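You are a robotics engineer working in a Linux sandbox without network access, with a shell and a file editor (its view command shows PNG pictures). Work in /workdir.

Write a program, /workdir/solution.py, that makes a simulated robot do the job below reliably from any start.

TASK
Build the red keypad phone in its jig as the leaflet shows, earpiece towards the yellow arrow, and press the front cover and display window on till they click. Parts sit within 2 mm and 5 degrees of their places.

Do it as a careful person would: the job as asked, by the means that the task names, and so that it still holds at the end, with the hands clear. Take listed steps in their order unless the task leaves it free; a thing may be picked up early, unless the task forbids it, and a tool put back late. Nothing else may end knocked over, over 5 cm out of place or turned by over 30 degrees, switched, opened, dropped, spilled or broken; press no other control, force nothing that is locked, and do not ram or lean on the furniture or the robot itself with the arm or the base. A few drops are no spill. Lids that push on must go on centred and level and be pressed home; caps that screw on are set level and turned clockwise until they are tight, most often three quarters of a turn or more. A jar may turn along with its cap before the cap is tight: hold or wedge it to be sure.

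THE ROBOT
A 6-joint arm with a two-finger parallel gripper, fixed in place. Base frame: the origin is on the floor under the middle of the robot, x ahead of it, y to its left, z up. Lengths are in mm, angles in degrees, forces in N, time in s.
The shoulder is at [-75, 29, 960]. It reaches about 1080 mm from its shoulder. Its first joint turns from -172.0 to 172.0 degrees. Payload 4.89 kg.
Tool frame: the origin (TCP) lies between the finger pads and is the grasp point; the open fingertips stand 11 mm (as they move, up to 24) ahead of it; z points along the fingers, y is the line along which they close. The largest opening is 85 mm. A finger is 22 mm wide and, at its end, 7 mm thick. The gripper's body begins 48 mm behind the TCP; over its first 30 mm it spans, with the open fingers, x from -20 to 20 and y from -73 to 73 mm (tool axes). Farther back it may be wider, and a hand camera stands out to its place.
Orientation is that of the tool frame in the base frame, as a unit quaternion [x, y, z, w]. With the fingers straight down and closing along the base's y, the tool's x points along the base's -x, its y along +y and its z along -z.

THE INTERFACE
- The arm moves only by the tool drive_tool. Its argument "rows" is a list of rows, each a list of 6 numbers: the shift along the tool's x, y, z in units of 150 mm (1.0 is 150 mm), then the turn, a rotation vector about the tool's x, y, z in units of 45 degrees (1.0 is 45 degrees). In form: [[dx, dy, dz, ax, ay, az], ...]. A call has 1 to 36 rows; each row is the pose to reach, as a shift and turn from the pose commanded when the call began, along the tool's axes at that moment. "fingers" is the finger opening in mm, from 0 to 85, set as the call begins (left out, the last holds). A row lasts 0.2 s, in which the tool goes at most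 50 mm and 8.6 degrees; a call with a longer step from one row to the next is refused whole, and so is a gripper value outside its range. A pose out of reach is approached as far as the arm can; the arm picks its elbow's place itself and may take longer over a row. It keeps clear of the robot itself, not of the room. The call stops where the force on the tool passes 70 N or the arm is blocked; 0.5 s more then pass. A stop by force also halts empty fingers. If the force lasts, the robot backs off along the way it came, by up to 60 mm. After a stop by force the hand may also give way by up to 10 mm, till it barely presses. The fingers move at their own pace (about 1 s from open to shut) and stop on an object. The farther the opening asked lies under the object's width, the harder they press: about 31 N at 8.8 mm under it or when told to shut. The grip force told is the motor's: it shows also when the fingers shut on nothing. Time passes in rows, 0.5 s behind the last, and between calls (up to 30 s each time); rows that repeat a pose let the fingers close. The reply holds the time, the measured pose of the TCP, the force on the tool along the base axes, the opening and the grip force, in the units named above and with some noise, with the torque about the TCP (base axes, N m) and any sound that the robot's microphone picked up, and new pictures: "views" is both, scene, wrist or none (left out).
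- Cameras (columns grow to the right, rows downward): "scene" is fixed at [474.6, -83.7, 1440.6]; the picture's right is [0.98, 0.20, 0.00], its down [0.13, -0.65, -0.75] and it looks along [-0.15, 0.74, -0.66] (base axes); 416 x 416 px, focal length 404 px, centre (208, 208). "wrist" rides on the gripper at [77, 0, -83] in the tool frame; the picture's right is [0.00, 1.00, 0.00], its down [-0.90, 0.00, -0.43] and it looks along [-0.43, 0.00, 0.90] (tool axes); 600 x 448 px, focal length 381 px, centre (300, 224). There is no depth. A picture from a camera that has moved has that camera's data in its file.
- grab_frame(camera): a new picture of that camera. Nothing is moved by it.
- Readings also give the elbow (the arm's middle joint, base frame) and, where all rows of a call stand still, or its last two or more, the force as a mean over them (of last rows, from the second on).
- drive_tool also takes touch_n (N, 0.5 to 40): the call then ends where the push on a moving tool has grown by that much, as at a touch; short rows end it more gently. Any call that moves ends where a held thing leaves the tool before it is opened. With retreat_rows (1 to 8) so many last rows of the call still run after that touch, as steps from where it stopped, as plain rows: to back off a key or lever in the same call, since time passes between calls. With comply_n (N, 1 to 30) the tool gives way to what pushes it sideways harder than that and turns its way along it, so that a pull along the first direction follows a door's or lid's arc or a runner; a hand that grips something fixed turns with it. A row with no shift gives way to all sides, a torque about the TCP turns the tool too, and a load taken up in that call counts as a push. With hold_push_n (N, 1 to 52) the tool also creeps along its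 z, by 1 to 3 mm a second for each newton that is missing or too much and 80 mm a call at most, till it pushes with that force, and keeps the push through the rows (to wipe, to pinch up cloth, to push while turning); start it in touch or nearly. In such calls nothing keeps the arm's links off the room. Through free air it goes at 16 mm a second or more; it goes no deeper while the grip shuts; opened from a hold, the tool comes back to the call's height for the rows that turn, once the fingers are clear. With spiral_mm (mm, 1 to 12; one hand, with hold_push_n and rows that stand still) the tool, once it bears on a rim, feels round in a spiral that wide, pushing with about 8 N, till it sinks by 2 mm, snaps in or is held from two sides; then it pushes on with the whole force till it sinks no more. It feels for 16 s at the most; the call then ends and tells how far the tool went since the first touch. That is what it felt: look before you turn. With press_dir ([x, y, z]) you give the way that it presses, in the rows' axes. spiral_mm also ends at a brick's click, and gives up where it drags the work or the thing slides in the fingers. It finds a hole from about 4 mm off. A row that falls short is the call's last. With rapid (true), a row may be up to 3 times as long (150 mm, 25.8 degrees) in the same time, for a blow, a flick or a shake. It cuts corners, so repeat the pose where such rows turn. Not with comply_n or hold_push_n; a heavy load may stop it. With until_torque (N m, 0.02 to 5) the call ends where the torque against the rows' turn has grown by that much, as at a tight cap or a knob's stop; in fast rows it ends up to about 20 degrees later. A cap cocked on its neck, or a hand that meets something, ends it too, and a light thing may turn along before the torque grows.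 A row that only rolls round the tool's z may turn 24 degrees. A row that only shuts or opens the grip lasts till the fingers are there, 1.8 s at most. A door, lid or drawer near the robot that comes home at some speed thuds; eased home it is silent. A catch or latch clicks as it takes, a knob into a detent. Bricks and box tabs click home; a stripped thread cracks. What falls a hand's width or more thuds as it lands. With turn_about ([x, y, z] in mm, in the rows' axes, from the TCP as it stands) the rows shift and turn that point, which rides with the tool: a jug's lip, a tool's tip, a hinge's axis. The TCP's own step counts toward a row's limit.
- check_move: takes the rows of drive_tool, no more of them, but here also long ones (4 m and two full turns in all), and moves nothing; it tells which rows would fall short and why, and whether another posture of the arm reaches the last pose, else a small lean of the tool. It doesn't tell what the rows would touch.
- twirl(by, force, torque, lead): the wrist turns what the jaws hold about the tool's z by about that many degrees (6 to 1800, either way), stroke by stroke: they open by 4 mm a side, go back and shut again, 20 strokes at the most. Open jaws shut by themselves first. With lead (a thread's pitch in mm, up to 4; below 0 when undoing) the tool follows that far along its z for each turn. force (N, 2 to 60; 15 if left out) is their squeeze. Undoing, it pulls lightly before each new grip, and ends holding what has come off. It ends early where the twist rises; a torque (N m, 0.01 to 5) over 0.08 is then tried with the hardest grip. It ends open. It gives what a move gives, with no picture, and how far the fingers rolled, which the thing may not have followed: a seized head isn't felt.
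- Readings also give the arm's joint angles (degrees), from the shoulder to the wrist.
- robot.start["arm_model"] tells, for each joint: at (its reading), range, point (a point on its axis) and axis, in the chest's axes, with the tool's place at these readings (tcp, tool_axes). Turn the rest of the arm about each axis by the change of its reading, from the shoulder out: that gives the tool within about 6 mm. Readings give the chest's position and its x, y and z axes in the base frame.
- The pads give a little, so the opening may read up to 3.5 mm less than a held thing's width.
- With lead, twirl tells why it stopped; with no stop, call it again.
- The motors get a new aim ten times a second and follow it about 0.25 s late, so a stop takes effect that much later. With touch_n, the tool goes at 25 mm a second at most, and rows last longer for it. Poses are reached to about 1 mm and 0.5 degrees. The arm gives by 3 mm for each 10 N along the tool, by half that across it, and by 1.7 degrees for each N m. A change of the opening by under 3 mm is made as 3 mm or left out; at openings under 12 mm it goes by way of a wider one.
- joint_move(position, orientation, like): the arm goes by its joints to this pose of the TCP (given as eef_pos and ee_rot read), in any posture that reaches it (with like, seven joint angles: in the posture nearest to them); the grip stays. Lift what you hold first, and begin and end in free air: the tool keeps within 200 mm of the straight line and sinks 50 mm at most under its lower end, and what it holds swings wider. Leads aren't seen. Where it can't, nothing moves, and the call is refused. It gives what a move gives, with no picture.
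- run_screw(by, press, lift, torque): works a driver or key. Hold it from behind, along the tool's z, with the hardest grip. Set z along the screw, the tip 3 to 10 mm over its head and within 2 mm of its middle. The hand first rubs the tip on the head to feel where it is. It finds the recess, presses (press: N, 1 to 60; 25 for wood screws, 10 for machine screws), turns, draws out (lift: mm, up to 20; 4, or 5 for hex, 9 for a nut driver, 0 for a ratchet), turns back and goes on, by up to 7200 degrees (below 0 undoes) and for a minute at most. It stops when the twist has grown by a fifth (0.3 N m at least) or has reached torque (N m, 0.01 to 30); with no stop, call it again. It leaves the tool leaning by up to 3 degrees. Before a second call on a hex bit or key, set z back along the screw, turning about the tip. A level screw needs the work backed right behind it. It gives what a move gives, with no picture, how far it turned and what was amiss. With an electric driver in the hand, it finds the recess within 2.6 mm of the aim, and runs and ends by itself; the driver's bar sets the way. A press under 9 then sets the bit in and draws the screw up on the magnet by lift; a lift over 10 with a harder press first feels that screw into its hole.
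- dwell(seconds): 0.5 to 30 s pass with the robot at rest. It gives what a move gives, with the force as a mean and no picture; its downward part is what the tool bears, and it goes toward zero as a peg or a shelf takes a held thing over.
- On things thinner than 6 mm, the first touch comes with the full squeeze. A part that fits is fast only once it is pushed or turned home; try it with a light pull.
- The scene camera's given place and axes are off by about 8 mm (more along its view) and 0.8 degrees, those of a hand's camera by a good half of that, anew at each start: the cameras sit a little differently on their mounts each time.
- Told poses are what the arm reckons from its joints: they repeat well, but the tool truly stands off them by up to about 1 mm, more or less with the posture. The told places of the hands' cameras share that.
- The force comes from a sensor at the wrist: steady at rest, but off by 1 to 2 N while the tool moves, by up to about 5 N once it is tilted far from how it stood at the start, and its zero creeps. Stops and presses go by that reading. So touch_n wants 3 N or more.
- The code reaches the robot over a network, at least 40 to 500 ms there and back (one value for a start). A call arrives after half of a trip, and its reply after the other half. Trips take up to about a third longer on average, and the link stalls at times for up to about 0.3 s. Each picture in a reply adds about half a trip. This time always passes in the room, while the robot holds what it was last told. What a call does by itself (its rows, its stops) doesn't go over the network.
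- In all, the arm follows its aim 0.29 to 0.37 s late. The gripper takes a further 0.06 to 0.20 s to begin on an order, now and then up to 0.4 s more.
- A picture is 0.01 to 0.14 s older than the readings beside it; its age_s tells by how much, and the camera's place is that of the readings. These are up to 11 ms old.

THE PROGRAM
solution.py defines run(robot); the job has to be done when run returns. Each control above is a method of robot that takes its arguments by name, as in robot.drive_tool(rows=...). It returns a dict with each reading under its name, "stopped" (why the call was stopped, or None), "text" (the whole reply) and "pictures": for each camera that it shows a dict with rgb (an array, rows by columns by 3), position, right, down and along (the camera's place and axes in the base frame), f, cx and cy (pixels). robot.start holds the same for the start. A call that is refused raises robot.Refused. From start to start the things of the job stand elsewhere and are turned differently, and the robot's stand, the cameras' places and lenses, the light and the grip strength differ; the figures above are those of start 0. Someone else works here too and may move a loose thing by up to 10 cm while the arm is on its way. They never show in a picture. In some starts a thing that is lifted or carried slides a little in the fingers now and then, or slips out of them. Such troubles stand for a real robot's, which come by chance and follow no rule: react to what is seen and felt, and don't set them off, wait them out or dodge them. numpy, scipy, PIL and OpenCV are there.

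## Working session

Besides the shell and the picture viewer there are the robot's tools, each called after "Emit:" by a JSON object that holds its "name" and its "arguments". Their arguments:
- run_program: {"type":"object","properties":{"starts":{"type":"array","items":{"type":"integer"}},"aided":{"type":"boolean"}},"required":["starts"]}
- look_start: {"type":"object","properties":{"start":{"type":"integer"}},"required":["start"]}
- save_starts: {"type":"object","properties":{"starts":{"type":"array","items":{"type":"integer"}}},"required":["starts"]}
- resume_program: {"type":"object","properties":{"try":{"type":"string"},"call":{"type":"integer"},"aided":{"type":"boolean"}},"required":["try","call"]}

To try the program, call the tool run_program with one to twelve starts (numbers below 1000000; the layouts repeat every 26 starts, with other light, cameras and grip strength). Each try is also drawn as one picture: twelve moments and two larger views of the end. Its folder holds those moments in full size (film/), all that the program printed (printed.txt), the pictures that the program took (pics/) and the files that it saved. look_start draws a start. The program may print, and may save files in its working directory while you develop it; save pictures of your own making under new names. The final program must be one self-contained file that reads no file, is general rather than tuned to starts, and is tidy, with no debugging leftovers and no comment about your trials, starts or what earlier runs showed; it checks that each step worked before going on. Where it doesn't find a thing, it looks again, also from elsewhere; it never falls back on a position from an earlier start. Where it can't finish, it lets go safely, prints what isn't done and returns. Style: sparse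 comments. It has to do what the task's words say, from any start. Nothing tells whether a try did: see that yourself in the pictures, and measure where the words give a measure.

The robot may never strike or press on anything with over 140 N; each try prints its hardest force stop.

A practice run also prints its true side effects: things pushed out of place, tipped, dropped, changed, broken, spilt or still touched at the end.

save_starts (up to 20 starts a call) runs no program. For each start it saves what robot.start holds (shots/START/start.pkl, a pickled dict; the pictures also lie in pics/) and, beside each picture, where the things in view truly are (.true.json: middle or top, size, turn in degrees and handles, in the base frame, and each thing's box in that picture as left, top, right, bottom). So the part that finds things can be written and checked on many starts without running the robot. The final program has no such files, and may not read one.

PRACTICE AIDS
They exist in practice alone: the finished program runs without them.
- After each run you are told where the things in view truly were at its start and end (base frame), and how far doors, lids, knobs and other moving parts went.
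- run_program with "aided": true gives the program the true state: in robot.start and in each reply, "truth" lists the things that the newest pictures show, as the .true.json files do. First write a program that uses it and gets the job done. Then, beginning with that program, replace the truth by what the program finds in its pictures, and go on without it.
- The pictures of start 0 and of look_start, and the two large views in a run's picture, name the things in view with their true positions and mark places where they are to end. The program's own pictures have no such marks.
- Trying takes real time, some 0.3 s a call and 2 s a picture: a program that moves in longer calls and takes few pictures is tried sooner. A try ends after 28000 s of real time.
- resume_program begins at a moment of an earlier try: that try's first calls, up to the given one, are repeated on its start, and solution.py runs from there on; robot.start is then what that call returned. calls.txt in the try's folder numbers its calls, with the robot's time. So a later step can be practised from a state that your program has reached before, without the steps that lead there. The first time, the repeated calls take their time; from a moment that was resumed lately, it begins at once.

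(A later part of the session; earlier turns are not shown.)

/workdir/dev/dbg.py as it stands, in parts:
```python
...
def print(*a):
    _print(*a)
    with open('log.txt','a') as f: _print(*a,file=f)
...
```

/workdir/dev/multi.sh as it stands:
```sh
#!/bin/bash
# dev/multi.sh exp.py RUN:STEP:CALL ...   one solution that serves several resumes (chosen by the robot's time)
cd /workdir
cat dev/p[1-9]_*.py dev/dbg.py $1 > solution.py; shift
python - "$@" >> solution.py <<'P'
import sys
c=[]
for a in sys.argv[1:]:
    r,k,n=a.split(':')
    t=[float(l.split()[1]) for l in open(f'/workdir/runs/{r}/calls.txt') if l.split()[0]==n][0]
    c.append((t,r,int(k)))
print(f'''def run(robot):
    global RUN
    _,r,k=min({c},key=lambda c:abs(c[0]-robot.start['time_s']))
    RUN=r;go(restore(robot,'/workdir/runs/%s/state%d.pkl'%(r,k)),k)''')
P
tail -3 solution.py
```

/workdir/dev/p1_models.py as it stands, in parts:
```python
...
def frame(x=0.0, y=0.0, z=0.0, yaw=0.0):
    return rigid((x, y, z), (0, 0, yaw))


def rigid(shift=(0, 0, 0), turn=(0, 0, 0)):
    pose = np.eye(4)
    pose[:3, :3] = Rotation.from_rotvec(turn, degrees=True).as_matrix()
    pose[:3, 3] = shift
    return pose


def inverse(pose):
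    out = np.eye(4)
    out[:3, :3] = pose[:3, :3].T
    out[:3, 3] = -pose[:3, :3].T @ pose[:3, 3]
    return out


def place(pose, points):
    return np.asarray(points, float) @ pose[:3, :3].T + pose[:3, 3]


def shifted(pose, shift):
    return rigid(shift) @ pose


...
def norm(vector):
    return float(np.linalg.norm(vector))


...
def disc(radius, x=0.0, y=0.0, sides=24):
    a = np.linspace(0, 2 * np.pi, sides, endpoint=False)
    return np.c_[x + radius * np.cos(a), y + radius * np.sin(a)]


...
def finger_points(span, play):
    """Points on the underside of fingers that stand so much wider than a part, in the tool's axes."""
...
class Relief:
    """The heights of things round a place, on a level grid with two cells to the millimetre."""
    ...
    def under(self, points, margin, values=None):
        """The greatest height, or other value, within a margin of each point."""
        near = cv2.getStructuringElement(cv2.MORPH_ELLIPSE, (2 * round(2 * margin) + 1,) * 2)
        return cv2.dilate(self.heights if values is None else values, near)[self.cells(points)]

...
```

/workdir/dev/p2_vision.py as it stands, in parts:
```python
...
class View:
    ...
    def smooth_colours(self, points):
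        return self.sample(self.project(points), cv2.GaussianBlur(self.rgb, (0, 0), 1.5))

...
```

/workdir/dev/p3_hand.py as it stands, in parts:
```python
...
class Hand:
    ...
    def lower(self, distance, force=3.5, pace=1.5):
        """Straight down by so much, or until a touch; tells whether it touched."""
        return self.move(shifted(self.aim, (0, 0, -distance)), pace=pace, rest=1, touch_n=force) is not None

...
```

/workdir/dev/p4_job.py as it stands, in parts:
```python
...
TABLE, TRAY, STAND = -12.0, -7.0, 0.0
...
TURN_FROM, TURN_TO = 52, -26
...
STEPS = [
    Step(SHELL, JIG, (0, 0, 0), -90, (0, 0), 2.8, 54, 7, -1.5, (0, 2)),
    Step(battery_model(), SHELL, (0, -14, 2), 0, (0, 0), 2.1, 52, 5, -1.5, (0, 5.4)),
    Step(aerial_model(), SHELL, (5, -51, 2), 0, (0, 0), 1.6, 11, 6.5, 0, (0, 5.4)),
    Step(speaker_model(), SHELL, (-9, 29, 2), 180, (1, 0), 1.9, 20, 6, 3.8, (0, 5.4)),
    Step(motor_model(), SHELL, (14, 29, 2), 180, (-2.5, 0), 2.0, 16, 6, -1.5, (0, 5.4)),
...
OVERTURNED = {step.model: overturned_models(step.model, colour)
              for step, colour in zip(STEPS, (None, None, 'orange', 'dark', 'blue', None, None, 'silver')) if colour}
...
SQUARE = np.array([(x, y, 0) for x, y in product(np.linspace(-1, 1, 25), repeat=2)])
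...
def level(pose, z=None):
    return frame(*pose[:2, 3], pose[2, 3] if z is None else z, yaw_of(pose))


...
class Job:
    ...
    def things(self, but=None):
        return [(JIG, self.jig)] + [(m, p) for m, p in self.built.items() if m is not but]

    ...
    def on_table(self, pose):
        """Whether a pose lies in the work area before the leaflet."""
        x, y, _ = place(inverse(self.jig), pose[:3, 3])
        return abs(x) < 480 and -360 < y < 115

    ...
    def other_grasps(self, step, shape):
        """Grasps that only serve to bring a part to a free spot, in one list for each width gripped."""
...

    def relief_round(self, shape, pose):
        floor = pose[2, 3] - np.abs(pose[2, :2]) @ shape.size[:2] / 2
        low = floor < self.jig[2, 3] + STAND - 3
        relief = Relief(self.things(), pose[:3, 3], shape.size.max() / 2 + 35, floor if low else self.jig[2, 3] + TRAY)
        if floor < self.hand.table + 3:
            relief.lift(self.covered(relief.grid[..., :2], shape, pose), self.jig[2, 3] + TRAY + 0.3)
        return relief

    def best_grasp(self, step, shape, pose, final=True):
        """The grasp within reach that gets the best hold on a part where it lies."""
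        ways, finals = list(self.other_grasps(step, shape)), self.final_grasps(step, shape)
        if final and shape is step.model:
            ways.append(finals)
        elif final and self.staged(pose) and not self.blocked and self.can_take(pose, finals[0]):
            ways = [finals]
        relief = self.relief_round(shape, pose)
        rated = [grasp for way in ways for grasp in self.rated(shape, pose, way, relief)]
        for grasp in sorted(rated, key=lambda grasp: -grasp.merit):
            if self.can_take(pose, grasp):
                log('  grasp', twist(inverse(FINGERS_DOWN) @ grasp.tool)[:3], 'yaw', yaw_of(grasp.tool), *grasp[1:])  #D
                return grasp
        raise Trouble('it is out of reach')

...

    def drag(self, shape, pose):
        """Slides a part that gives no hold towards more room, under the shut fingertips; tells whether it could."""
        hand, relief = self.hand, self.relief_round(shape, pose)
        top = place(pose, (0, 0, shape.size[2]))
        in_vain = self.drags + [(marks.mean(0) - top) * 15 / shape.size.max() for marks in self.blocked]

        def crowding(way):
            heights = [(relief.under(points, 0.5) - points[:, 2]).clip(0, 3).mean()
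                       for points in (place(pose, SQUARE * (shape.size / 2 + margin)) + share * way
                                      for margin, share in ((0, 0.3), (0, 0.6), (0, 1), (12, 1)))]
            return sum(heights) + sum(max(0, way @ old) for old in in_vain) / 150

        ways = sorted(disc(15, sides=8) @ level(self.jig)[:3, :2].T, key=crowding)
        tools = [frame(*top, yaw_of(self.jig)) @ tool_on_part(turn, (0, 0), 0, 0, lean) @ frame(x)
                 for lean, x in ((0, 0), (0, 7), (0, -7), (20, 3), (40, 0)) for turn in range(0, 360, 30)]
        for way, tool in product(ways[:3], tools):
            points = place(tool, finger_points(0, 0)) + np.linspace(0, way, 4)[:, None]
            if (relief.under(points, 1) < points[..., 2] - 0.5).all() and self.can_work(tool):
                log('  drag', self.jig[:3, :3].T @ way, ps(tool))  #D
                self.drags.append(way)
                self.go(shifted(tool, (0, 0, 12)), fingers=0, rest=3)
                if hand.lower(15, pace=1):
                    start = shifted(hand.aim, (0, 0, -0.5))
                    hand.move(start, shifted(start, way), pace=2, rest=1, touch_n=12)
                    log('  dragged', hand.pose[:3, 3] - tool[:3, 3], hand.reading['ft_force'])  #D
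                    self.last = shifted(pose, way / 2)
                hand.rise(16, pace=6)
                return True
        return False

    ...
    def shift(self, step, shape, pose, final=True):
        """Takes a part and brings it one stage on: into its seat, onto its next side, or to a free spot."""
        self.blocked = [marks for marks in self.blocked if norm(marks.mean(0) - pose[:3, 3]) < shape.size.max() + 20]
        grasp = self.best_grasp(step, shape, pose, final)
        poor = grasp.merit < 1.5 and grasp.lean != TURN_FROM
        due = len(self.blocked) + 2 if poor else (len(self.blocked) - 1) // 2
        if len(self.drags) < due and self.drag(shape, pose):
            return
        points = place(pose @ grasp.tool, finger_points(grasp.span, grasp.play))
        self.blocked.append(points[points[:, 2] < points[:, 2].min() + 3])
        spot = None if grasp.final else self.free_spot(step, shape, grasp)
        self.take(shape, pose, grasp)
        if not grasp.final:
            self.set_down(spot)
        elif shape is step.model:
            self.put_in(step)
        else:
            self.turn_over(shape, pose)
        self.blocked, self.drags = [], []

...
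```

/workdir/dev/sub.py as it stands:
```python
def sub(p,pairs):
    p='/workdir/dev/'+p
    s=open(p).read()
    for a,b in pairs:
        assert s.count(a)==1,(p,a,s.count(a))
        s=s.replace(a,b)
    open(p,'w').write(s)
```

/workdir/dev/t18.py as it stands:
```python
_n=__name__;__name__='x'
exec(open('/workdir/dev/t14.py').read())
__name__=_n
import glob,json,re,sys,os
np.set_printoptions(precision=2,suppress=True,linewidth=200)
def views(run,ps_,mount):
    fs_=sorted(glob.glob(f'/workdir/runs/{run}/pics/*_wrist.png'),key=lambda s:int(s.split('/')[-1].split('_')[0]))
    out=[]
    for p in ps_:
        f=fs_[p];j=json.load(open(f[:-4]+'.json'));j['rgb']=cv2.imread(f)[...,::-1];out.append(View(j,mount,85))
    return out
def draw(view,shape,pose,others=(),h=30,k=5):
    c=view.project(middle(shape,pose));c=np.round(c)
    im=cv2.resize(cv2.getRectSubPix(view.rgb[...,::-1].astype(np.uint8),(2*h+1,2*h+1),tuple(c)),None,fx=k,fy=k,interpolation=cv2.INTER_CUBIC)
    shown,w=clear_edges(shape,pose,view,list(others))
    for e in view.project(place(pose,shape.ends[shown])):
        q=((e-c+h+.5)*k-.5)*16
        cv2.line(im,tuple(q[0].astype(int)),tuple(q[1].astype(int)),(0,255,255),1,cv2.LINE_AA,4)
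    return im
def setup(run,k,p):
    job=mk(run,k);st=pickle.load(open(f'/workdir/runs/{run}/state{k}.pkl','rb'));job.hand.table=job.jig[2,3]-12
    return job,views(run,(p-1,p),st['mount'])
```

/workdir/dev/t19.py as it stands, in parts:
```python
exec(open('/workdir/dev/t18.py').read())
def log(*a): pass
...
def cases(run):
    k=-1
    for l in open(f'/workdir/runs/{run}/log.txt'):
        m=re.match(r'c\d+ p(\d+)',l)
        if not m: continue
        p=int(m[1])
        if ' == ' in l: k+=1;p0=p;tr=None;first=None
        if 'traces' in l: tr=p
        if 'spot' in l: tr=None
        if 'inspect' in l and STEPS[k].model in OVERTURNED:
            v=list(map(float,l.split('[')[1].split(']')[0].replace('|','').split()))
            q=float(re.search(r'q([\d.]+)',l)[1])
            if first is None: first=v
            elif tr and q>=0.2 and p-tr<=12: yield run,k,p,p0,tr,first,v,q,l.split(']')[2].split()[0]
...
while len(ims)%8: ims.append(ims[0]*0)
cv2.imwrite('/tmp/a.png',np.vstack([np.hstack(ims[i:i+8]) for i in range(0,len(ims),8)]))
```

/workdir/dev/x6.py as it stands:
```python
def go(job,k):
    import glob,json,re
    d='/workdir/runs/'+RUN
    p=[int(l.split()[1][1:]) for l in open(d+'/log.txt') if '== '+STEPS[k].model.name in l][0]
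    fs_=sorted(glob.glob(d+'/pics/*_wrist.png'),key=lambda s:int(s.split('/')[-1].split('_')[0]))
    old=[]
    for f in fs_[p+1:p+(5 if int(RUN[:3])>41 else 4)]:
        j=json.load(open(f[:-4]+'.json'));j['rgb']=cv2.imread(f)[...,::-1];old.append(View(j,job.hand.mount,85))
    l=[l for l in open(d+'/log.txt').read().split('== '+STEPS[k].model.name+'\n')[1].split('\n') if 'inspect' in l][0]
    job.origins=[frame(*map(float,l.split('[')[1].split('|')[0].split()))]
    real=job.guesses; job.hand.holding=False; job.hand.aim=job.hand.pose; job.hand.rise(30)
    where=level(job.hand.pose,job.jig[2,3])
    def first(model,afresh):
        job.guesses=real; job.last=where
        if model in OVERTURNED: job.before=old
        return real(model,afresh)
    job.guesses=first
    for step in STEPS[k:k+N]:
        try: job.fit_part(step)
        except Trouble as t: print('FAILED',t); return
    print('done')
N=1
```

```bash
cd /workdir; cat dev/t14.py | head -30; for r in 042_start36 042_start38 042_start46 042_start52 041_start41 041_start43; do echo "## $r"; grep -B2 -A4 "  drag " runs/$r/log.txt | grep -v "base\|reg" | cut -c1-150; done
```

```text
exec(open('/workdir/dev/rl.py').read())
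exec(open('/workdir/dev/p3_hand.py').read());exec(open('/workdir/dev/p4_job.py').read())
import time
np.set_printoptions(precision=1,suppress=True)
def log(*a): print(*[('%.1f'%x if isinstance(x,float) else x) for x in a],end=' ')
class R: pass
def mk(name,k):
    st=pickle.load(open(f'/workdir/runs/{name}/state{k}.pkl','rb'))
    r=R();r.start=pickle.load(open('/workdir/shots/0/start.pkl','rb'))
    job=Job(r);job.jig=st['jig'];job.hand.table=740
    nm={s.model.name:s.model for s in STEPS};job.built={nm[n]:p for n,p in st['built'].items()}
    return job
def case(name,k,x,y,z,yaw,roll=None,tilt=(0,0,0),n=1):
    job=mk(name,k);step=STEPS[k];shape=step.model if roll is None else OVERTURNED[step.model][roll]
    pose=job.jig@frame(x,y,z,yaw)@rigid(turn=tilt)
    for i in range(n):
        print(shape.name[:8],(x,y,z),end='');t=time.process_time()
        g=job.best_grasp(step,shape,pose);print('%.1fs'%(time.process_time()-t))
        p=place(pose@g.tool,finger_points(g.span,g.play));job.blocked.append(p[p[:,2]<p[:,2].min()+3])
if __name__=='__main__':
  for k in range(11): case('023_start20',k,-200,-60,0 if k not in (0,9) else -7,5)
  case('024_start6',2,-61.9,-60.6,-12,81,n=4)
  case('024_start6',3,13,30.3,4.86,0,n=3)
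  case('024_start6',3,3.7,49.45,2,0,0,n=2)
  case('024_start15',4,56.4,-26.5,-12,78,0,n=3)
  case('024_start9',5,-71.5,-5.8,-3.7,6,tilt=(-.5,-8.2,0),n=2)
  case('024_start9',5,-24,-139,-12,90,n=2)
## 042_start36
c371 p126   hits [(0.82, [114.0, -17.0, -7.0]), (0.57, [-1.0, 5.0, -7.0]), (0.51, [-1.0, 4.0, -7.0]), (0.51, [116.0, -16.0, -7.0]), (0.31, [112.0, -20
c371 p126   grasp [  0.     0.4  -24.55] yaw 0.00 40.00 0 False 3 1.80 -0.23
c371 p126   drag [-0. 15.  0.] [ 490.64  590.41  772.78 |  0.00 -0.00  -45.04]
c374 p126   dragged [10.86 10.29 -0.08] [-0.1, -0.7, -0.4]
c379 p128   inspect [ 490.56  590.32  744.45 | -13.20 -0.13  -44.53] q0.49 [69.63 14.36 -7.52] None [0.49]
c379 p128   grasp [  0.     0.37 -24.49] yaw 0.00 40.00 0 False 3 2.00 1.10
c379 p128   drag [ -0. -15.  -0.] [ 491.19  590.98  772.53 |  0.00 -0.00  -45.04]
c382 p128   dragged [-9.99 -9.88  2.17] [1.2, -0.1, 4.6]
c387 p130   inspect [ 481.83  580.12  744.89 |  0.36 16.53  -44.74] q0.56 [70.67  0.98 -7.08] None [0.56]
c387 p130   grasp [  0.    0.  -22.9] yaw 0.00 40.00 0 False 11 3.60 3.77
c389 p131   spot [ -50. -190.  -12.   -0.    0.   45.] 0.02
## 042_start38
c322 p109   hits [(0.75, [116.0, -3.0, -7.0]), (0.55, [0.0, 7.0, -7.0]), (0.51, [-1.0, 4.0, -7.0]), (0.46, [117.0, -2.0, -7.0]), (0.29, [116.0, -6.0, 
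c322 p109   grasp [  4.48   1.61 -32.28] yaw -0.00 16.00 -8 False 11 0.00 -12.07
c322 p109   drag [10.61 10.61 -0.03] [ 486.30  740.88  770.79 |  0.00 -0.00 -135.20]
c325 p109   dragged [15.1   0.22  1.41] [0.1, -0.2, 0.7]
c330 p111   inspect [ 491.86  743.01  738.95 |  0.84 -0.02   97.67] q0.42 [ 62.11  22.98 -12.86] None [0.42]
c330 p111   grasp [ -0.    -4.5  -29.28] yaw 90.00 9.00 16 False 3 1.60 -2.24
c330 p111   drag [-0.   15.   -0.04] [ 491.94  742.77  769.02 |  0.00 -0.00  -45.20]
c333 p111   dragged [10.06 10.33 -0.22] [-0.9, -0.7, 3.8]
c338 p113   inspect [ 502.47  752.91  739.67 |  0.60  0.55   97.49] q0.42 [ 62.56  37.5  -12.17] None [0.42]
c338 p113   grasp [  0.02  -4.48 -29.22] yaw 90.00 9.00 16 False 3 1.60 -2.24
--
c415 p135   inspect [ 383.81  812.88  747.38 | -0.69 -17.17  -42.72] q0.48 [-63.61  -4.42  -4.38] None [0.48]
c415 p135   grasp [  1.05   0.04 -23.05] yaw -90.00 48 0 True 3 2.20 0.86
c415 p135   drag [-0.   15.   -0.04] [ 382.98  813.71  775.38 |  0.00 -0.00  -45.20]
c418 p135   dragged [10.62 10.99  2.72] [-0.2, 0.4, 1.1]
c423 p137   inspect [ 426.69  815.16  763.68 | -15.52 17.51  -57.06] q0.03 [-35.01  27.65  11.84] None [0.03]
c431 p141   traces []
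## 042_start46
c257 p89   inspect [ 386.75  708.01  755.98 | -12.53  0.51  -45.12] q0.56 [13.45 24.39  3.69] None [0.56]
c257 p89   grasp [ -0.02   5.06 -28.48] yaw -90.00 9.00 -12 False 11 1.80 -0.13
c257 p89   drag [ 0.   15.    0.01] [ 387.61  708.81  785.43 |  0.00 -0.00  -45.23]
c260 p89   dragged [10.69 10.59 -0.13] [-0.2, -0.4, 0.4]
c265 p91   inspect [ 387.20  708.36  755.89 | 12.05  0.24  134.71] q0.55 [13.52 24.96  3.6 ] None [0.55]
c265 p91   CHECK [ -0.34  -4.05   1.52 -12.02  -0.26  -0.04]
## 042_start52
c120 p41   inspect [ 451.39  649.90  755.74 | -3.91 -0.01  -44.12] q0.58 [  0.08 -20.7    3.39] None [0.58]
c120 p41   grasp [  0.    17.36 -26.53] yaw -90.00 36.00 -4 False 11 2.20 0.57
c120 p41   drag [-10.61  10.61  -0.01] [ 451.64  650.17  785.31 |  0.00 -0.00  -45.19]
c123 p41   dragged [ 0.16 15.23 -0.41] [0.4, 0.1, 1.0]
c128 p43   inspect [ 452.04  651.80  755.74 | -3.75  0.28  -45.21] q0.57 [ -0.81 -18.9    3.39] None [0.57]
c128 p43   grasp [ -0.72   0.11 -24.34] yaw 0.00 52 2 True 3 1.80 0.22
c128 p43   drag [15.   -0.    0.02] [ 452.31  652.03  785.31 |  0.00 -0.00  -45.19]
c131 p43   dragged [ 10.59 -10.73   0.09] [-0.3, 1.7, 4.0]
c136 p45   inspect [ 453.33  650.67  755.70 | -3.69 -0.16  -45.22] q0.58 [  0.9  -18.79   3.35] None [0.58]
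c136 p45   grasp [  0.01  17.36 -26.56] yaw -90.00 36.00 -4 False 11 2.20 0.74
c136 p45   drag [-10.61 -10.61  -0.02] [ 453.56  650.93  785.27 |  0.00 -0.00  -45.19]
c139 p45   dragged [-14.96   0.27   0.43] [0.9, -0.1, 0.8]
c144 p47   inspect [ 449.60  649.06  755.85 | -4.11  0.21  -46.56] q0.57 [ -0.59 -22.57   3.49] None [0.57]
c144 p47   grasp [ -0.01  15.48 -26.97] yaw -90.00 36.00 -8 False 11 2.20 0.66
## 041_start41
c266 p94   hits [(0.74, [126.0, -171.0, -7.0]), (0.67, [126.0, -169.0, -7.0]), (0.51, [-1.0, 6.0, -7.0]), (0.37, [-3.0, 8.0, -7.0]), (0.3, [145.0, -21
c266 p94   grasp [ -0.04  -0.   -33.52] yaw 180.00 5.40 0 False 11 0.00 -12.00
c266 p94   drag [10.61 10.61  0.01] [ 433.71  627.75  779.39 |  0.00 -20.00  -45.21]
c269 p94   dragged [14.89 -0.15  0.81] [0.4, -0.7, -1.7]
c274 p96   inspect [ 448.86  634.69  737.17 |  3.93 -23.77   44.32] q0.21 [ 59.53  16.74 -15.31] 0 [0.17 0.2  0.2  0.2  0.21]
c280 p99   traces [(4.8, [66.0, 9.0, 0.0]), (4.1, [61.0, 5.0, 0.0]), (1.9, [273.0, -135.0, 0.0]), (1.8, [281.0, -145.0, 0.0]), (1.6, [38.0, 68.0, 0.0]
c284 p101   inspect [ 449.47  636.93  737.82 |  0.07 -0.12   30.41] q0.36 [ 58.37  18.75 -14.66] 90 [0.2  0.33 0.36 0.24 0.2 ]
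c284 p101   grasp [  0.03  -0.02 -38.74] yaw 0.00 5.40 0 False 11 0.00 -12.00
c284 p101   drag [10.61 10.61  0.01] [ 449.46  636.91  770.80 |  0.00 -0.00 -135.21]
c287 p101   dragged [14.94  0.49  6.4 ] [0.3, 0.0, -0.6]
c292 p103   inspect [ 454.14  633.27  742.14 | -0.97 14.02   42.53] q0.40 [ 64.24  19.49 -10.34] 90 [0.08 0.2  0.4  0.2  0.2 ]
c292 p103   grasp [ -0.37   0.03 -27.71] yaw 90.00 15.80 0 False 11 5.00 4.05
## 041_start43
c562 p182   inspect [ 583.17  745.44  744.35 | -1.23 -20.43  172.13] q0.46 [75.78 39.12 -7.55] None [0.46]
c562 p182   grasp [ -0.57   0.   -24.64] yaw 0.00 42.00 20 False 11 1.60 -1.63
c562 p182   drag [15.    0.    0.01] [ 584.19  745.23  771.34 |  0.00 -0.00  -44.98]
c565 p182   dragged [ 10.61 -10.43   1.96] [-0.9, 0.0, -0.3]
c570 p184   inspect [ 584.21  744.83  745.11 | -6.66 -10.70  170.54] q0.48 [76.96 39.42 -6.79] None [0.48]
c570 p184   grasp [  2.     0.   -22.21] yaw 0.00 42.00 0 False 6 2.80 3.10
c572 p185   spot [   0. -140.  -12.    0.    0.    0.] 0.01
```

```bash
cd /workdir; mkdir -p dev/bak5; cp dev/p*.py dev/bak5/; cat > /tmp/e.py <<'E'
exec(open('dev/sub.py').read())
sub('p4_job.py',[
("""        relief = Relief(self.things(), pose[:3, 3], shape.size.max() / 2 + 35, floor if low else self.jig[2, 3] + TRAY)
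""","""        relief = Relief(self.things(), pose[:3, 3], shape.size.max() + 35, floor if low else self.jig[2, 3] + TRAY)
"""),
("""    def best_grasp(self, step, shape, pose, final=True):
""","""    def best_grasp(self, step, shape, pose, relief, final):
"""),
("""        relief = self.relief_round(shape, pose)
        rated = [""","""        rated = ["""),
('''    def drag(self, shape, pose):
        """Slides a part that gives no hold towards more room, under the shut fingertips; tells whether it could."""
        hand, relief = self.hand, self.relief_round(shape, pose)
        top = place(pose, (0, 0, shape.size[2]))
        in_vain = self.drags + [(marks.mean(0) - top) * 15 / shape.size.max() for marks in self.blocked]

        def crowding(way):
            heights = [(relief.under(points, 0.5) - points[:, 2]).clip(0, 3).mean()
                       for points in (place(pose, SQUARE * (shape.size / 2 + margin)) + share * way
                                      for margin, share in ((0, 0.3), (0, 0.6), (0, 1), (12, 1)))]
            return sum(heights) + sum(max(0, way @ old) for old in in_vain) / 150

        ways = sorted(disc(15, sides=8) @ level(self.jig)[:3, :2].T, key=crowding)
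''','''    def ways_out(self, step, shape, pose, relief):
        """The ways to slide a part, the best first: free to go, not yet tried in vain, and ending in a good hold."""
        length, grasps = max(15, shape.size.max() / 3), list(self.other_grasps(step, shape))
        in_vain = [way if (pose[:3, 3] - start) @ way < way @ way / 3 else -way for start, way in self.drags]
        in_vain += [(marks.mean(0) - pose[:3, 3]) * length / shape.size.max() for marks in self.blocked]

        def cost(way):
            heights = [(relief.under(points, 0.5) - points[:, 2]).clip(0, 3).mean()
                       for points in (place(pose, SQUARE * (shape.size / 2 + margin)) + share * way
                                      for margin, share in ((0, 0.3), (0, 0.6), (0, 1), (12, 1)))]
            hold = max(grasp.merit for some in grasps for grasp in self.rated(shape, shifted(pose, way), some, relief))
            log('    way', self.jig[:3, :3].T @ way, np.array(heights), hold, 1.5 * sum(max(0, way @ old) for old in in_vain) / length ** 2)  #D
            return sum(heights) - 0.05 * hold + 1.5 * sum(max(0, way @ old) for old in in_vain) / length ** 2

        return sorted(disc(length, sides=8) @ self.jig[:3, :2].T, key=cost)

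    def drag(self, shape, pose, ways, relief):
        """Slides a part under the shut fingertips, along one of the ways; tells whether it could."""
        hand, top = self.hand, place(pose, (0, 0, shape.size[2]))
'''),
("""product(ways[:3], tools):
            points = place(tool, finger_points(0, 0)) + np.linspace(0, way, 4)[:, None]
""","""product(ways, tools):
            points = place(tool, finger_points(0, 0)) + np.linspace(0, way, 8)[:, None]
"""),
("""                self.drags.append(way)
""","""                self.drags.append((pose[:3, 3], way))
"""),
("if hand.lower(15, pace=1):\n                    start = shifted(hand.aim, (0, 0, -0.5))","if hand.lower(17, pace=1):\n                    start = shifted(hand.aim, (0, 0, -0.5))"),
("""        grasp = self.best_grasp(step, shape, pose, final)
        poor = grasp.merit < 1.5 and grasp.lean != TURN_FROM
        due = len(self.blocked) + 2 if poor else (len(self.blocked) - 1) // 2
        if len(self.drags) < due and self.drag(shape, pose):
""","""        relief = self.relief_round(shape, pose)
        grasp = self.best_grasp(step, shape, pose, relief, final)
        poor = grasp.merit < 1.5 and grasp.lean != TURN_FROM
        due = len(self.blocked) + (5 if grasp.depth < 1 else 2) if poor else (len(self.blocked) - 1) // 2
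        if len(self.drags) < due and self.drag(shape, pose, self.ways_out(step, shape, pose, relief)[:3], relief):
"""),
])
E
python /tmp/e.py; cat > dev/t20.py <<'E'
__name__='x'
exec(open('/workdir/dev/t18.py').read())
def log(*a): print(*[('%.2f'%x if isinstance(x,float) else x) for x in a])
ims=[]
for a in sys.argv[1:]:
    run,k,p=a.split(':');k=int(k);p=int(p)
    L=open(f'/workdir/runs/{run}/log.txt').readlines()
    l=[l for l in L if f' p{p} ' in l and 'inspect' in l][0]
    x,y,z,rx,ry,yaw=map(float,l.split('[')[1].split(']')[0].replace('|','').split())
    job,job.close_views=setup(run,k,p);st=pickle.load(open(f'/workdir/runs/{run}/state{k}.pkl','rb'))
    job.survey=views(run,[int(x.split()[1][1:]) for x in L if '== back' in x][0]+np.arange(1,4),st['mount'])
    roll=l.split(']')[2].split()[0]
    step=STEPS[k];shape=step.model if roll=='None' else [s for s in OVERTURNED[step.model] if s.roll==int(roll)][0]
    pose=frame(x,y,z,yaw)@rigid(turn=(rx,ry,0))
    t=time.process_time();r=job.relief_round(shape,pose);print('##',a,shape.name,place(inverse(job.jig),pose[:3,3]),time.process_time()-t)
    job.best_grasp(step,shape,pose,r,True)
    w=job.ways_out(step,shape,pose,r);print([job.jig[:3,:3].T@x for x in w[:3]],time.process_time()-t)
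    h=((r.heights-r.heights.min())*12).clip(0,255).astype(np.uint8)
    c=job.close_views[0].smooth_colours(r.grid+(0,0,3)).clip(0,255).astype(np.uint8)[...,::-1]
    ims.append(np.vstack([cv2.resize(c,(300,300)),cv2.resize(np.dstack([h]*3),(300,300))]))
while len(ims)%4: ims.append(ims[0]*0)
cv2.imwrite('/tmp/a.png',np.vstack([np.hstack(ims[i:i+4]) for i in range(0,len(ims),4)]))
E
python dev/t20.py 042_start47:5:132 042_start50:5:127 042_start38:5:135 042_start47:5:170
```

```text
## 042_start47:5:132 circuit board [-65.38 -10.89  -4.37] 16.846660091
  grasp [  2.28   1.71 -28.43] yaw -90.00 48 -4 True 11 0.00 -11.53
    way [39.67  0.    0.  ] [0.43 1.6  2.81 2.31] -12.00 0.00
    way [28.05 28.05 -0.  ] [0.17 0.87 2.02 1.73] -10.91 0.00
    way [ 0.   39.67  0.  ] [0.   0.   0.   0.34] 1.33 0.00
    way [-28.05  28.05   0.  ] [0.37 0.45 0.39 0.65] -3.22 0.00
    way [-39.67   0.    -0.  ] [0.51 0.57 0.57 0.81] -12.00 0.00
    way [-28.05 -28.05  -0.  ] [0.47 0.58 0.58 0.88] -12.00 0.00
    way [ -0.   -39.67  -0.  ] [0.12 0.18 0.24 0.65] -12.00 0.00
    way [ 28.05 -28.05  -0.  ] [0.22 0.83 1.72 1.47] 3.56 0.00
[array([ 0.  , 39.67,  0.  ]), array([ -0.  , -39.67,  -0.  ]), array([-28.05,  28.05,   0.  ])] 21.66681243
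## 042_start50:5:127 circuit board [-67.45  -0.53  -5.15] 16.684561442999996
  grasp [  3.     0.04 -29.7 ] yaw -90.00 48 0 True 11 0.00 -11.50
    way [39.67  0.   -0.  ] [0.4  1.48 2.83 2.37] -12.00 0.00
    way [28.05 28.05 -0.  ] [0.12 0.85 1.87 1.69] -9.93 0.00
    way [ 0.   39.67 -0.  ] [0.   0.   0.   0.45] -12.00 0.00
    way [-28.05  28.05   0.  ] [0.48 0.83 0.84 1.03] -12.00 0.00
    way [-39.67   0.     0.  ] [0.69 0.84 0.83 1.05] -12.00 0.00
    way [-28.05 -28.05   0.  ] [0.51 0.83 0.77 0.93] -12.00 0.00
    way [ -0.   -39.67  -0.  ] [0.01 0.01 0.01 0.44] -12.00 0.00
    way [ 28.05 -28.05  -0.  ] [0.14 0.83 1.83 1.71] -8.39 0.00
[array([ 0.  , 39.67, -0.  ]), array([ -0.  , -39.67,  -0.  ]), array([-28.05, -28.05,   0.  ])] 21.493670525000002
## 042_start38:5:135 circuit board [-63.61  -4.42  -4.38] 14.934599966
  grasp [  1.03   0.78 -23.16] yaw -90.00 48 -2 True 3 2.20 1.81
    way [39.67  0.    0.  ] [0.53 1.72 2.88 2.43] -12.00 0.00
    way [28.05 28.05 -0.  ] [0.22 1.04 2.12 1.78] -3.27 0.00
    way [ 0.   39.67 -0.  ] [0.   0.   0.   0.24] 2.36 0.00
    way [-28.05  28.05  -0.  ] [0.07 0.18 0.3  0.61] -0.35 0.00
    way [-39.67   0.    -0.  ] [0.19 0.43 0.52 0.77] -3.18 0.00
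    way [-28.05 -28.05   0.  ] [0.17 0.39 0.69 0.88] -12.00 0.00
    way [ -0.   -39.67   0.  ] [0.03 0.09 0.15 0.47] -2.01 0.00
    way [ 28.05 -28.05   0.  ] [0.26 1.04 2.01 1.71] 0.60 0.00
[array([ 0.  , 39.67, -0.  ]), array([ -0.  , -39.67,   0.  ]), array([-28.05,  28.05,  -0.  ])] 19.022607625
## 042_start47:5:170 circuit board [-67.71  18.03  -4.84] 17.527219736
  grasp [  0.87 -41.34 -25.42] yaw 90.00 48.00 20 False 3 0.80 -7.27
    way [39.67  0.    0.  ] [0.27 1.44 2.75 2.21] -7.27 0.00
    way [28.05 28.05 -0.  ] [0.1  0.7  1.53 1.39] 1.06 0.00
    way [ 0.   39.67  0.  ] [0.   0.   0.   0.28] 2.50 0.00
    way [-28.05  28.05   0.  ] [0.27 0.35 0.29 0.54] 2.36 0.00
    way [-39.67   0.    -0.  ] [0.4  0.45 0.44 0.7 ] -0.52 0.00
    way [-28.05 -28.05  -0.  ] [0.4  0.57 0.66 0.88] -12.00 0.00
    way [ -0.   -39.67  -0.  ] [0.09 0.11 0.23 0.59] -12.00 0.00
    way [ 28.05 -28.05  -0.  ] [0.12 0.78 1.94 1.73] -7.09 0.00
[array([ 0.  , 39.67,  0.  ]), array([-28.05,  28.05,   0.  ]), array([ -0.  , -39.67,  -0.  ])] 20.83516995600001
```

View /tmp/a.png

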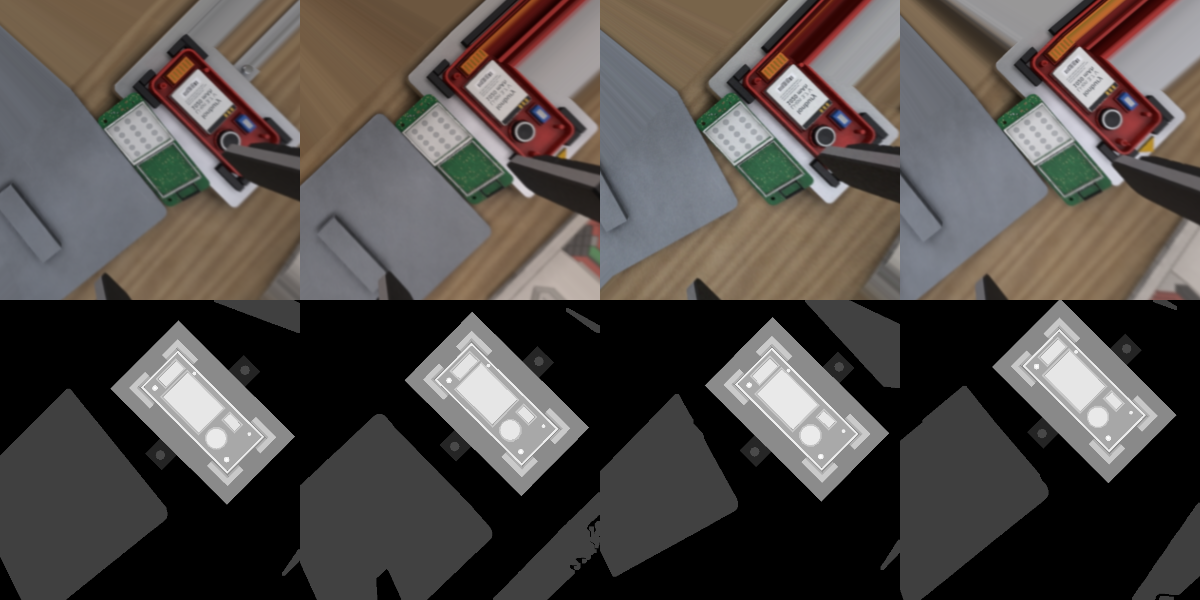

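```bash
cd /workdir; cat > /tmp/e.py <<'E'
exec(open('dev/sub.py').read())
sub('p4_job.py',[
("""    def relief_round(self, shape, pose):
""","""    def relief_round(self, shape, pose, reach):
"""),
("""shape.size.max() + 35, floor if low""","""reach, floor if low"""),
("""    def best_grasp(self, step, shape, pose, relief, final):
""","""    def best_grasp(self, step, shape, pose, final=True):
"""),
("""        rated = [grasp for way in ways""","""        relief = self.relief_round(shape, pose, shape.size.max() / 2 + 35)
        rated = [grasp for way in ways"""),
("""        relief = self.relief_round(shape, pose)
        grasp = self.best_grasp(step, shape, pose, relief, final)
""","""        grasp = self.best_grasp(step, shape, pose, final)
"""),
("self.drag(shape, pose, self.ways_out(step, shape, pose, relief)[:3], relief):","self.drag(step, shape, pose):"),
('''    def drag(self, shape, pose, ways, relief):
        """Slides a part under the shut fingertips, along one of the ways; tells whether it could."""
        hand, top = self.hand, place(pose, (0, 0, shape.size[2]))
''','''    def drag(self, step, shape, pose):
        """Slides a part that gives no hold towards more room, under the shut fingertips; tells whether it could."""
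        hand, top = self.hand, place(pose, (0, 0, shape.size[2]))
        relief = self.relief_round(shape, pose, 1.1 * shape.size.max() + 35)
'''),
("product(ways, tools):","product(self.ways_out(step, shape, pose, relief)[:4], tools):"),
("""        length, grasps = max(15, shape.size.max() / 3), list(self.other_grasps(step, shape))
        in_vain = [way if (pose[:3, 3] - start) @ way < way @ way / 3 else -way for start, way in self.drags]
        in_vain += [(marks.mean(0) - pose[:3, 3]) * length / shape.size.max() for marks in self.blocked]
""","""        here, size, grasps = pose[:3, 3], shape.size.max(), list(self.other_grasps(step, shape))
        in_vain = [way / norm(way) * (-1 if (here - start) @ way > way @ way / 3 else 1) for start, way in self.drags]
        in_vain += [(marks.mean(0) - here) / size for marks in self.blocked]
"""),
("""np.array(heights), hold, 1.5 * sum(max(0, way @ old) for old in in_vain) / length ** 2)  #D
            return sum(heights) - 0.05 * hold + 1.5 * sum(max(0, way @ old) for old in in_vain) / length ** 2

        return sorted(disc(length, sides=8) @ self.jig[:3, :2].T, key=cost)
""","""np.array(heights), hold, 1.5 * sum(max(0, way @ old) for old in in_vain) / norm(way))  #D
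            return sum(heights) - 0.05 * hold + 1.5 * sum(max(0, way @ old) for old in in_vain) / norm(way)

        lengths = (size / 3, size / 1.5) if size > 60 else (15,)
        return sorted(np.vstack([disc(length, sides=8) for length in lengths]) @ self.jig[:3, :2].T, key=cost)
"""),
])
E
python /tmp/e.py; sed -i 's/r=job.relief_round(shape,pose);/r=job.relief_round(shape,pose,1.1*shape.size.max()+35);/; s/job.best_grasp(step,shape,pose,r,True)/job.best_grasp(step,shape,pose)/' dev/t20.py; python dev/t20.py 042_start50:5:127 042_start47:5:132 042_start36:10:126 042_start46:4:89 042_start52:1:41 042_start38:4:111 041_start43:8:182 2>&1 | cut -c1-140
```

```text
## 042_start50:5:127 circuit board [-67.45  -0.53  -5.15] 17.743369652
  grasp [  3.     0.04 -29.7 ] yaw -90.00 48 0 True 11 0.00 -11.50
    way [39.67  0.   -0.  ] [0.4  1.5  2.82 2.38] -12.00 0.00
    way [28.05 28.05 -0.  ] [0.12 0.85 1.87 1.69] -9.93 0.00
    way [ 0.   39.67 -0.  ] [0.   0.   0.   0.45] -12.00 0.00
    way [-28.05  28.05   0.  ] [0.48 0.83 0.84 1.03] -12.00 0.00
    way [-39.67   0.     0.  ] [0.69 0.84 0.83 1.05] -12.00 0.00
    way [-28.05 -28.05   0.  ] [0.52 0.83 0.77 0.93] -12.00 0.00
    way [ -0.   -39.67  -0.  ] [0.   0.01 0.01 0.45] -12.00 0.00
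    way [ 28.05 -28.05  -0.  ] [0.14 0.84 1.82 1.7 ] -8.39 0.00
    way [79.33  0.   -0.  ] [1.5  2.89 2.59 2.29] -12.00 0.00
    way [56.1 56.1 -0. ] [0.85 2.22 1.95 1.83] -2.01 0.00
    way [ 0.   79.33 -0.  ] [0.   0.   0.04 0.49] -1.71 0.00
    way [-56.1  56.1   0. ] [0.83 0.84 0.67 0.88] -12.00 0.00
    way [-79.33   0.     0.  ] [0.84 0.83 0.82 1.05] -12.00 0.00
    way [-56.1 -56.1   0. ] [0.83 0.73 0.6  0.8 ] 0.89 0.00
    way [ -0.   -79.33  -0.  ] [0.01 0.02 0.05 0.43] 0.98 0.00
    way [ 56.1 -56.1  -0. ] [0.84 2.2  2.02 1.87] -0.44 0.00
[array([ -0.  , -79.33,  -0.  ]), array([ 0.  , 79.33, -0.  ]), array([ 0.  , 39.67, -0.  ])] 29.527768658
## 042_start47:5:132 circuit board [-65.38 -10.89  -4.37] 15.751312906000003
  grasp [  2.28   1.71 -28.43] yaw -90.00 48 -4 True 11 0.00 -11.53
    way [39.67  0.    0.  ] [0.43 1.61 2.82 2.31] -12.00 0.00
    way [28.05 28.05 -0.  ] [0.17 0.88 2.04 1.75] -10.91 0.00
    way [ 0.   39.67  0.  ] [0.   0.   0.   0.34] 1.47 0.00
    way [-28.05  28.05   0.  ] [0.36 0.45 0.39 0.65] -3.22 0.00
    way [-39.67   0.    -0.  ] [0.51 0.57 0.57 0.81] -12.00 0.00
    way [-28.05 -28.05  -0.  ] [0.47 0.58 0.58 0.88] -12.00 0.00
    way [ -0.   -39.67  -0.  ] [0.12 0.19 0.24 0.65] -12.00 0.00
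    way [ 28.05 -28.05  -0.  ] [0.22 0.81 1.73 1.48] 3.53 0.00
    way [79.33  0.    0.  ] [1.61 2.88 2.49 2.16] -12.00 0.00
    way [56.1 56.1 -0. ] [0.88 2.5  2.23 1.95] -12.00 0.00
    way [ 0.   79.33  0.  ] [0.  0.  0.  0.2] 3.36 0.00
    way [-56.1  56.1   0. ] [0.45 0.33 0.19 0.47] 3.33 0.00
    way [-79.33   0.    -0.  ] [0.57 0.56 0.51 0.76] -12.00 0.00
    way [-56.1 -56.1  -0. ] [0.58 0.57 0.54 0.76] -12.00 0.00
    way [ -0.   -79.33  -0.  ] [0.19 0.31 0.34 0.55] 3.56 0.00
    way [ 56.1 -56.1  -0. ] [0.81 2.   1.76 1.63] 3.54 0.00
[array([ 0.  , 79.33,  0.  ]), array([ 0.  , 39.67,  0.  ]), array([ -0.  , -79.33,  -0.  ])] 27.979956711
## 042_start36:10:126 display window [69.64 13.54 -7.27] 3.109874540000007
  grasp [  0.     0.49 -24.24] yaw 0.00 42.00 0 False 3 0.80 -6.88
    way [15.  0.  0.] [0.15 0.27 0.44 0.72] 3.38 0.00
    way [10.61 10.61  0.  ] [0.1  0.2  0.34 0.76] 2.78 0.00
    way [ 0. 15. -0.] [0.12 0.14 0.14 0.94] -6.88 0.00
    way [-10.61  10.61  -0.  ] [0.33 0.54 0.81 1.12] -6.97 0.00
    way [-15.   0.  -0.] [0.38 0.7  1.15 1.3 ] -7.03 0.00
    way [-10.61 -10.61  -0.  ] [0.32 0.54 0.85 1.14] -6.97 0.00
    way [ -0. -15.  -0.] [0.09 0.1  0.22 1.  ] -6.88 0.00
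    way [ 10.61 -10.61   0.  ] [0.1  0.2  0.32 0.77] 1.93 0.00
[array([10.61, 10.61,  0.  ]), array([ 10.61, -10.61,   0.  ]), array([15.,  0.,  0.])] 7.9878868449999985
## 042_start46:4:89 shaker motor [13.46 24.39  3.69] 0.07980376900000863
  grasp [ -0.02   5.05 -28.43] yaw -90.00 9.00 -12 False 11 1.80 -0.13
    way [15.  0. -0.] [0.3  1.17 0.88 0.51] 3.58 0.00
    way [10.61 10.61 -0.  ] [0.27 0.42 0.89 0.72] 3.71 0.00
    way [ 0. 15.  0.] [0.08 0.33 0.1  0.68] 3.26 0.00
    way [-10.61  10.61   0.  ] [0.25 0.34 0.46 0.93] 3.55 0.00
    way [-15.   0.   0.] [0.25 0.6  1.8  1.29] 2.14 0.00
    way [-10.61 -10.61   0.  ] [0.29 0.5  1.16 1.47] 2.08 0.00
    way [ -0. -15.   0.] [0.22 1.01 2.04 1.32] -0.13 0.00
    way [ 10.61 -10.61  -0.  ] [0.35 0.46 0.96 0.74] 3.21 0.00
[array([ 0., 15.,  0.]), array([-10.61,  10.61,   0.  ]), array([10.61, 10.61, -0.  ])] 3.136914305000005
## 042_start52:1:41 battery [  0.08 -20.71   3.38] 0.2377052480000117
  grasp [  0.    17.37 -26.58] yaw -90.00 36.00 -4 False 11 2.20 1.55
    way [15. -0. -0.] [0.1  0.36 0.34 0.33] 4.05 0.00
    way [10.61 10.61  0.  ] [0.11 0.13 0.38 0.47] 3.89 0.00
    way [-0. 15. -0.] [0.08 0.18 0.26 0.68] 1.55 0.00
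    way [-10.61  10.61   0.  ] [0.12 0.15 0.35 0.41] 3.90 0.00
    way [-15.   0.   0.] [0.11 0.31 0.31 0.33] 4.05 0.00
    way [-10.61 -10.61   0.  ] [0.15 0.24 0.43 0.38] 3.86 0.00
    way [ -0. -15.  -0.] [0.12 0.15 0.28 0.52] 3.18 0.00
    way [ 10.61 -10.61   0.  ] [0.11 0.17 0.38 0.42] 3.86 0.00
[array([-10.61,  10.61,   0.  ]), array([-15.,   0.,   0.]), array([10.61, 10.61,  0.  ])] 5.276500685000002
## 042_start38:4:111 shaker motor [ 62.1   22.99 -12.86] 1.1772998040000004
  grasp [  0.     4.46 -29.93] yaw 90.00 9.00 -16 False 3 0.80 -7.44
    way [15.  0. -0.] [0.   0.02 0.99 1.55] -12.00 0.00
    way [10.61 10.61 -0.  ] [0.   0.   0.18 0.98] -12.00 0.00
    way [ 0. 15. -0.] [0.   0.   0.   0.66] -7.47 0.00
    way [-10.61  10.61  -0.  ] [0.   0.17 1.02 1.43] -12.00 0.00
    way [-15.   0.   0.] [0.18 0.62 2.28 2.02] -12.00 0.00
    way [-10.61 -10.61   0.  ] [0.43 1.01 2.08 2.11] -12.00 0.00
    way [ -0. -15.   0.] [0.51 1.25 2.48 1.79] -12.00 0.00
    way [ 10.61 -10.61   0.  ] [0.11 0.57 1.03 1.7 ] -12.00 0.00
[array([ 0., 15., -0.]), array([10.61, 10.61, -0.  ]), array([15.,  0., -0.])] 5.926784791999992
## 041_start43:8:182 key mat [75.78 39.11 -7.55] 2.797292306999992
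  grasp [ -0.    -3.96 -27.55] yaw 90.00 38.80 -12 False 6 3.60 3.62
    way [15.  0. -0.] [0.   0.   0.   0.34] 3.93 0.00
    way [10.61 10.61 -0.  ] [0.   0.   0.   0.34] 3.93 0.00
    way [ 0. 15.  0.] [0.   0.   0.   0.36] 3.89 0.00
    way [-10.61  10.61   0.  ] [0.01 0.05 0.15 0.65] 3.88 0.00
    way [-15.   0.   0.] [0.02 0.1  0.36 0.83] 3.88 0.00
    way [-10.61 -10.61   0.  ] [0.01 0.05 0.15 0.6 ] 3.88 0.00
    way [ -0. -15.  -0.] [0.   0.   0.   0.37] 3.89 0.00
    way [ 10.61 -10.61  -0.  ] [0.   0.   0.   0.34] 3.93 0.00
[array([10.61, 10.61, -0.  ]), array([15.,  0., -0.]), array([ 10.61, -10.61,  -0.  ])] 7.771483945
```

```bash
cd /workdir; cat > /tmp/e.py <<'E'
exec(open('dev/sub.py').read())
sub('p4_job.py',[
("""            log('    way', self.jig[:3, :3].T @ way, np.array(heights), hold, 1.5 * sum(max(0, way @ old) for old in in_vain) / norm(way))  #D
""",""),
("""        return sorted(np.vstack([disc(length, sides=8) for length in lengths]) @ self.jig[:3, :2].T, key=cost)
""","""        ways = np.vstack([disc(length, sides=8) for length in lengths]) @ self.jig[:3, :2].T
        return sorted((way for way in ways if self.on_table(shifted(pose, way + way / norm(way) * size / 2))), key=cost)
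"""),
])
E
python /tmp/e.py; grep -n "TROUBLE" runs/042_start47/log.txt runs/042_start50/log.txt | grep "c400\|c361"; grep -B6 -A3 "c415 p135   inspect" runs/042_start38/log.txt | cut -c1-120; dev/multi.sh dev/x6.py 042_start47:5:400 042_start50:5:361; awk 'length>120' dev/p4_job.py | grep -v '#D'
```

```text
runs/042_start47/log.txt:177:c400 p130   TROUBLE [ 346.20  839.10  796.30 | -0.84 -0.36 -134.36]
runs/042_start50/log.txt:180:c361 p118   TROUBLE [ 418.40  712.10  794.20 |  3.86  0.69 -129.30]
c406 p133   before [ 0.02 -0.34  0.01  0.03  0.04 -0.01] s0.74 c0.62 v0.89
c408 p133   at False high -0.06
c409 p133   missed 45.10 0.70
circuit board: the fingers missed it
c409 p133   TROUBLE [ 378.70  817.10  769.60 | -16.93 -0.89 -132.70]
c415 p135     base [ 0.01 -0.01 -0.04  0.   -0.01 -0.05] s0.70 c0.53 v0.80
c415 p135   inspect [ 383.81  812.88  747.38 | -0.69 -17.17  -42.72] q0.48 [-63.61  -4.42  -4.38] None [0.48]
c415 p135   grasp [  1.05   0.04 -23.05] yaw -90.00 48 0 True 3 2.20 0.86
c415 p135   drag [-0.   15.   -0.04] [ 382.98  813.71  775.38 |  0.00 -0.00  -45.20]
c418 p135   dragged [10.62 10.99  2.72] [-0.2, 0.4, 1.1]
    global RUN
    _,r,k=min([(849.6, '042_start47', 5), (701.0, '042_start50', 5)],key=lambda c:abs(c[0]-robot.start['time_s']))
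    RUN=r;go(restore(robot,'/workdir/runs/%s/state%d.pkl'%(r,k)),k)
```

Emit:
{"name": "resume_program", "arguments": {"try": "042_start47", "call": 400}}

```text
start 47: the program ran to its end; ended at 1986 s after 350 calls; force stops 0; side effects: none; picture: runs/043_start47/film.png
truly, at the start (base frame, mm): red back shell middle [248.0, 805.0, 751.0], turned 163.0 degrees; small white battery middle [185.0, 992.0, 755.0], turned -39.0 degrees; round loudspeaker middle [505.0, 534.0, 755.0], turned -70.0 degrees; orange aerial block middle [138.0, 933.0, 755.0], turned -39.0 degrees; blue shaker motor middle [458.0, 516.0, 755.0], turned -70.0 degrees; long green circuit board middle [217.0, 915.0, 754.0], turned -39.0 degrees; small display middle [443.0, 584.0, 754.0], turned -70.0 degrees; rubber key mat middle [521.0, 613.0, 756.0], turned -70.0 degrees; red front cover middle [453.0, 672.0, 749.0], turned -70.0 degrees; display window middle [563.0, 550.0, 754.0], turned -70.0 degrees; right phone parts board middle [483.0, 606.0, 746.0], turned -70.0 degrees
truly, at the end (base frame, mm): red back shell middle [395.0, 806.0, 758.0], turned -45.0 degrees; small white battery middle [385.0, 796.0, 757.0], turned -45.0 degrees; round loudspeaker middle [410.0, 833.0, 757.0], turned -46.0 degrees; orange aerial block middle [363.0, 766.0, 757.0], turned 135.0 degrees; blue shaker motor middle [426.0, 816.0, 757.0], turned -44.0 degrees; long green circuit board middle [380.0, 886.0, 749.0], turned -45.0 degrees; small display middle [443.0, 584.0, 754.0], turned -70.0 degrees; rubber key mat middle [521.0, 613.0, 756.0], turned -70.0 degrees; red front cover middle [453.0, 672.0, 749.0], turned -70.0 degrees; display window middle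 [563.0, 550.0, 754.0], turned -70.0 degrees; left phone parts board middle [221.0, 911.0, 746.0], turned -39.0 degrees; keypad phone leaflet middle [572.0, 1002.0, 873.0], turned -55.0 degrees; right phone parts board middle [483.0, 606.0, 746.0], turned -70.0 degrees; green swab tube middle [79.0, 1030.0, 777.0], turned -45.0 degrees; short dust brush middle [36.0, 1066.0, 782.0], turned -45.0 degrees; square cleaner bottle middle [54.0, 1136.0, 785.0], turned -45.0 degrees
circuit board: the fingers missed it
circuit board: the fingers missed it
circuit board: the fingers missed it
circuit board: the fingers missed it
circuit board: the fingers missed it
circuit board: the fingers missed it
circuit board: the fingers missed it
circuit board: the fingers missed it
circuit board: the fingers missed it
circuit board: the fingers missed it
circuit board: the fingers missed it
circuit board: the fingers missed it
FAILED the circuit board could not be fitted
```

Emit:
{"name": "resume_program", "arguments": {"try": "042_start50", "call": 361}}

```text
start 50: the program ran to its end; ended at 953 s after 96 calls; force stops 0; side effects: none; picture: runs/044_start50/film.png
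truly, at the start (base frame, mm): red back shell middle [242.0, 561.0, 746.0], turned -53.0 degrees; small white battery middle [258.0, 928.0, 755.0], turned -43.0 degrees; round loudspeaker middle [567.0, 428.0, 755.0], turned -55.0 degrees; orange aerial block middle [207.0, 873.0, 755.0], turned -43.0 degrees; long green circuit board middle [284.0, 849.0, 754.0], turned -43.0 degrees; small display middle [495.0, 460.0, 754.0], turned -55.0 degrees; rubber key mat middle [563.0, 508.0, 756.0], turned -55.0 degrees; red front cover middle [482.0, 548.0, 749.0], turned -55.0 degrees; display window middle [619.0, 458.0, 754.0], turned -55.0 degrees
truly, at the end (base frame, mm): red back shell middle [431.0, 701.0, 758.0], turned -45.0 degrees; long green circuit board middle [432.0, 700.0, 762.0], turned -45.0 degrees; small display middle [495.0, 460.0, 754.0], turned -55.0 degrees; rubber key mat middle [563.0, 508.0, 756.0], turned -55.0 degrees; red front cover middle [482.0, 548.0, 749.0], turned -55.0 degrees; display window middle [619.0, 458.0, 754.0], turned -55.0 degrees; left phone parts board middle [288.0, 844.0, 746.0], turned -43.0 degrees; keypad phone leaflet middle [638.0, 824.0, 873.0], turned -45.0 degrees; right phone parts board middle [528.0, 492.0, 746.0], turned -55.0 degrees; blue pump cap middle [176.0, 952.0, 753.0], turned -45.0 degrees; green swab tube middle [115.0, 924.0, 777.0], turned -45.0 degrees; white spray pump middle [137.0, 991.0, 758.0], turned -45.0 degrees; short dust brush middle [72.0, 960.0, 782.0], turned -45.0 degrees
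circuit board: the fingers missed it
circuit board: the fingers missed it
done
```

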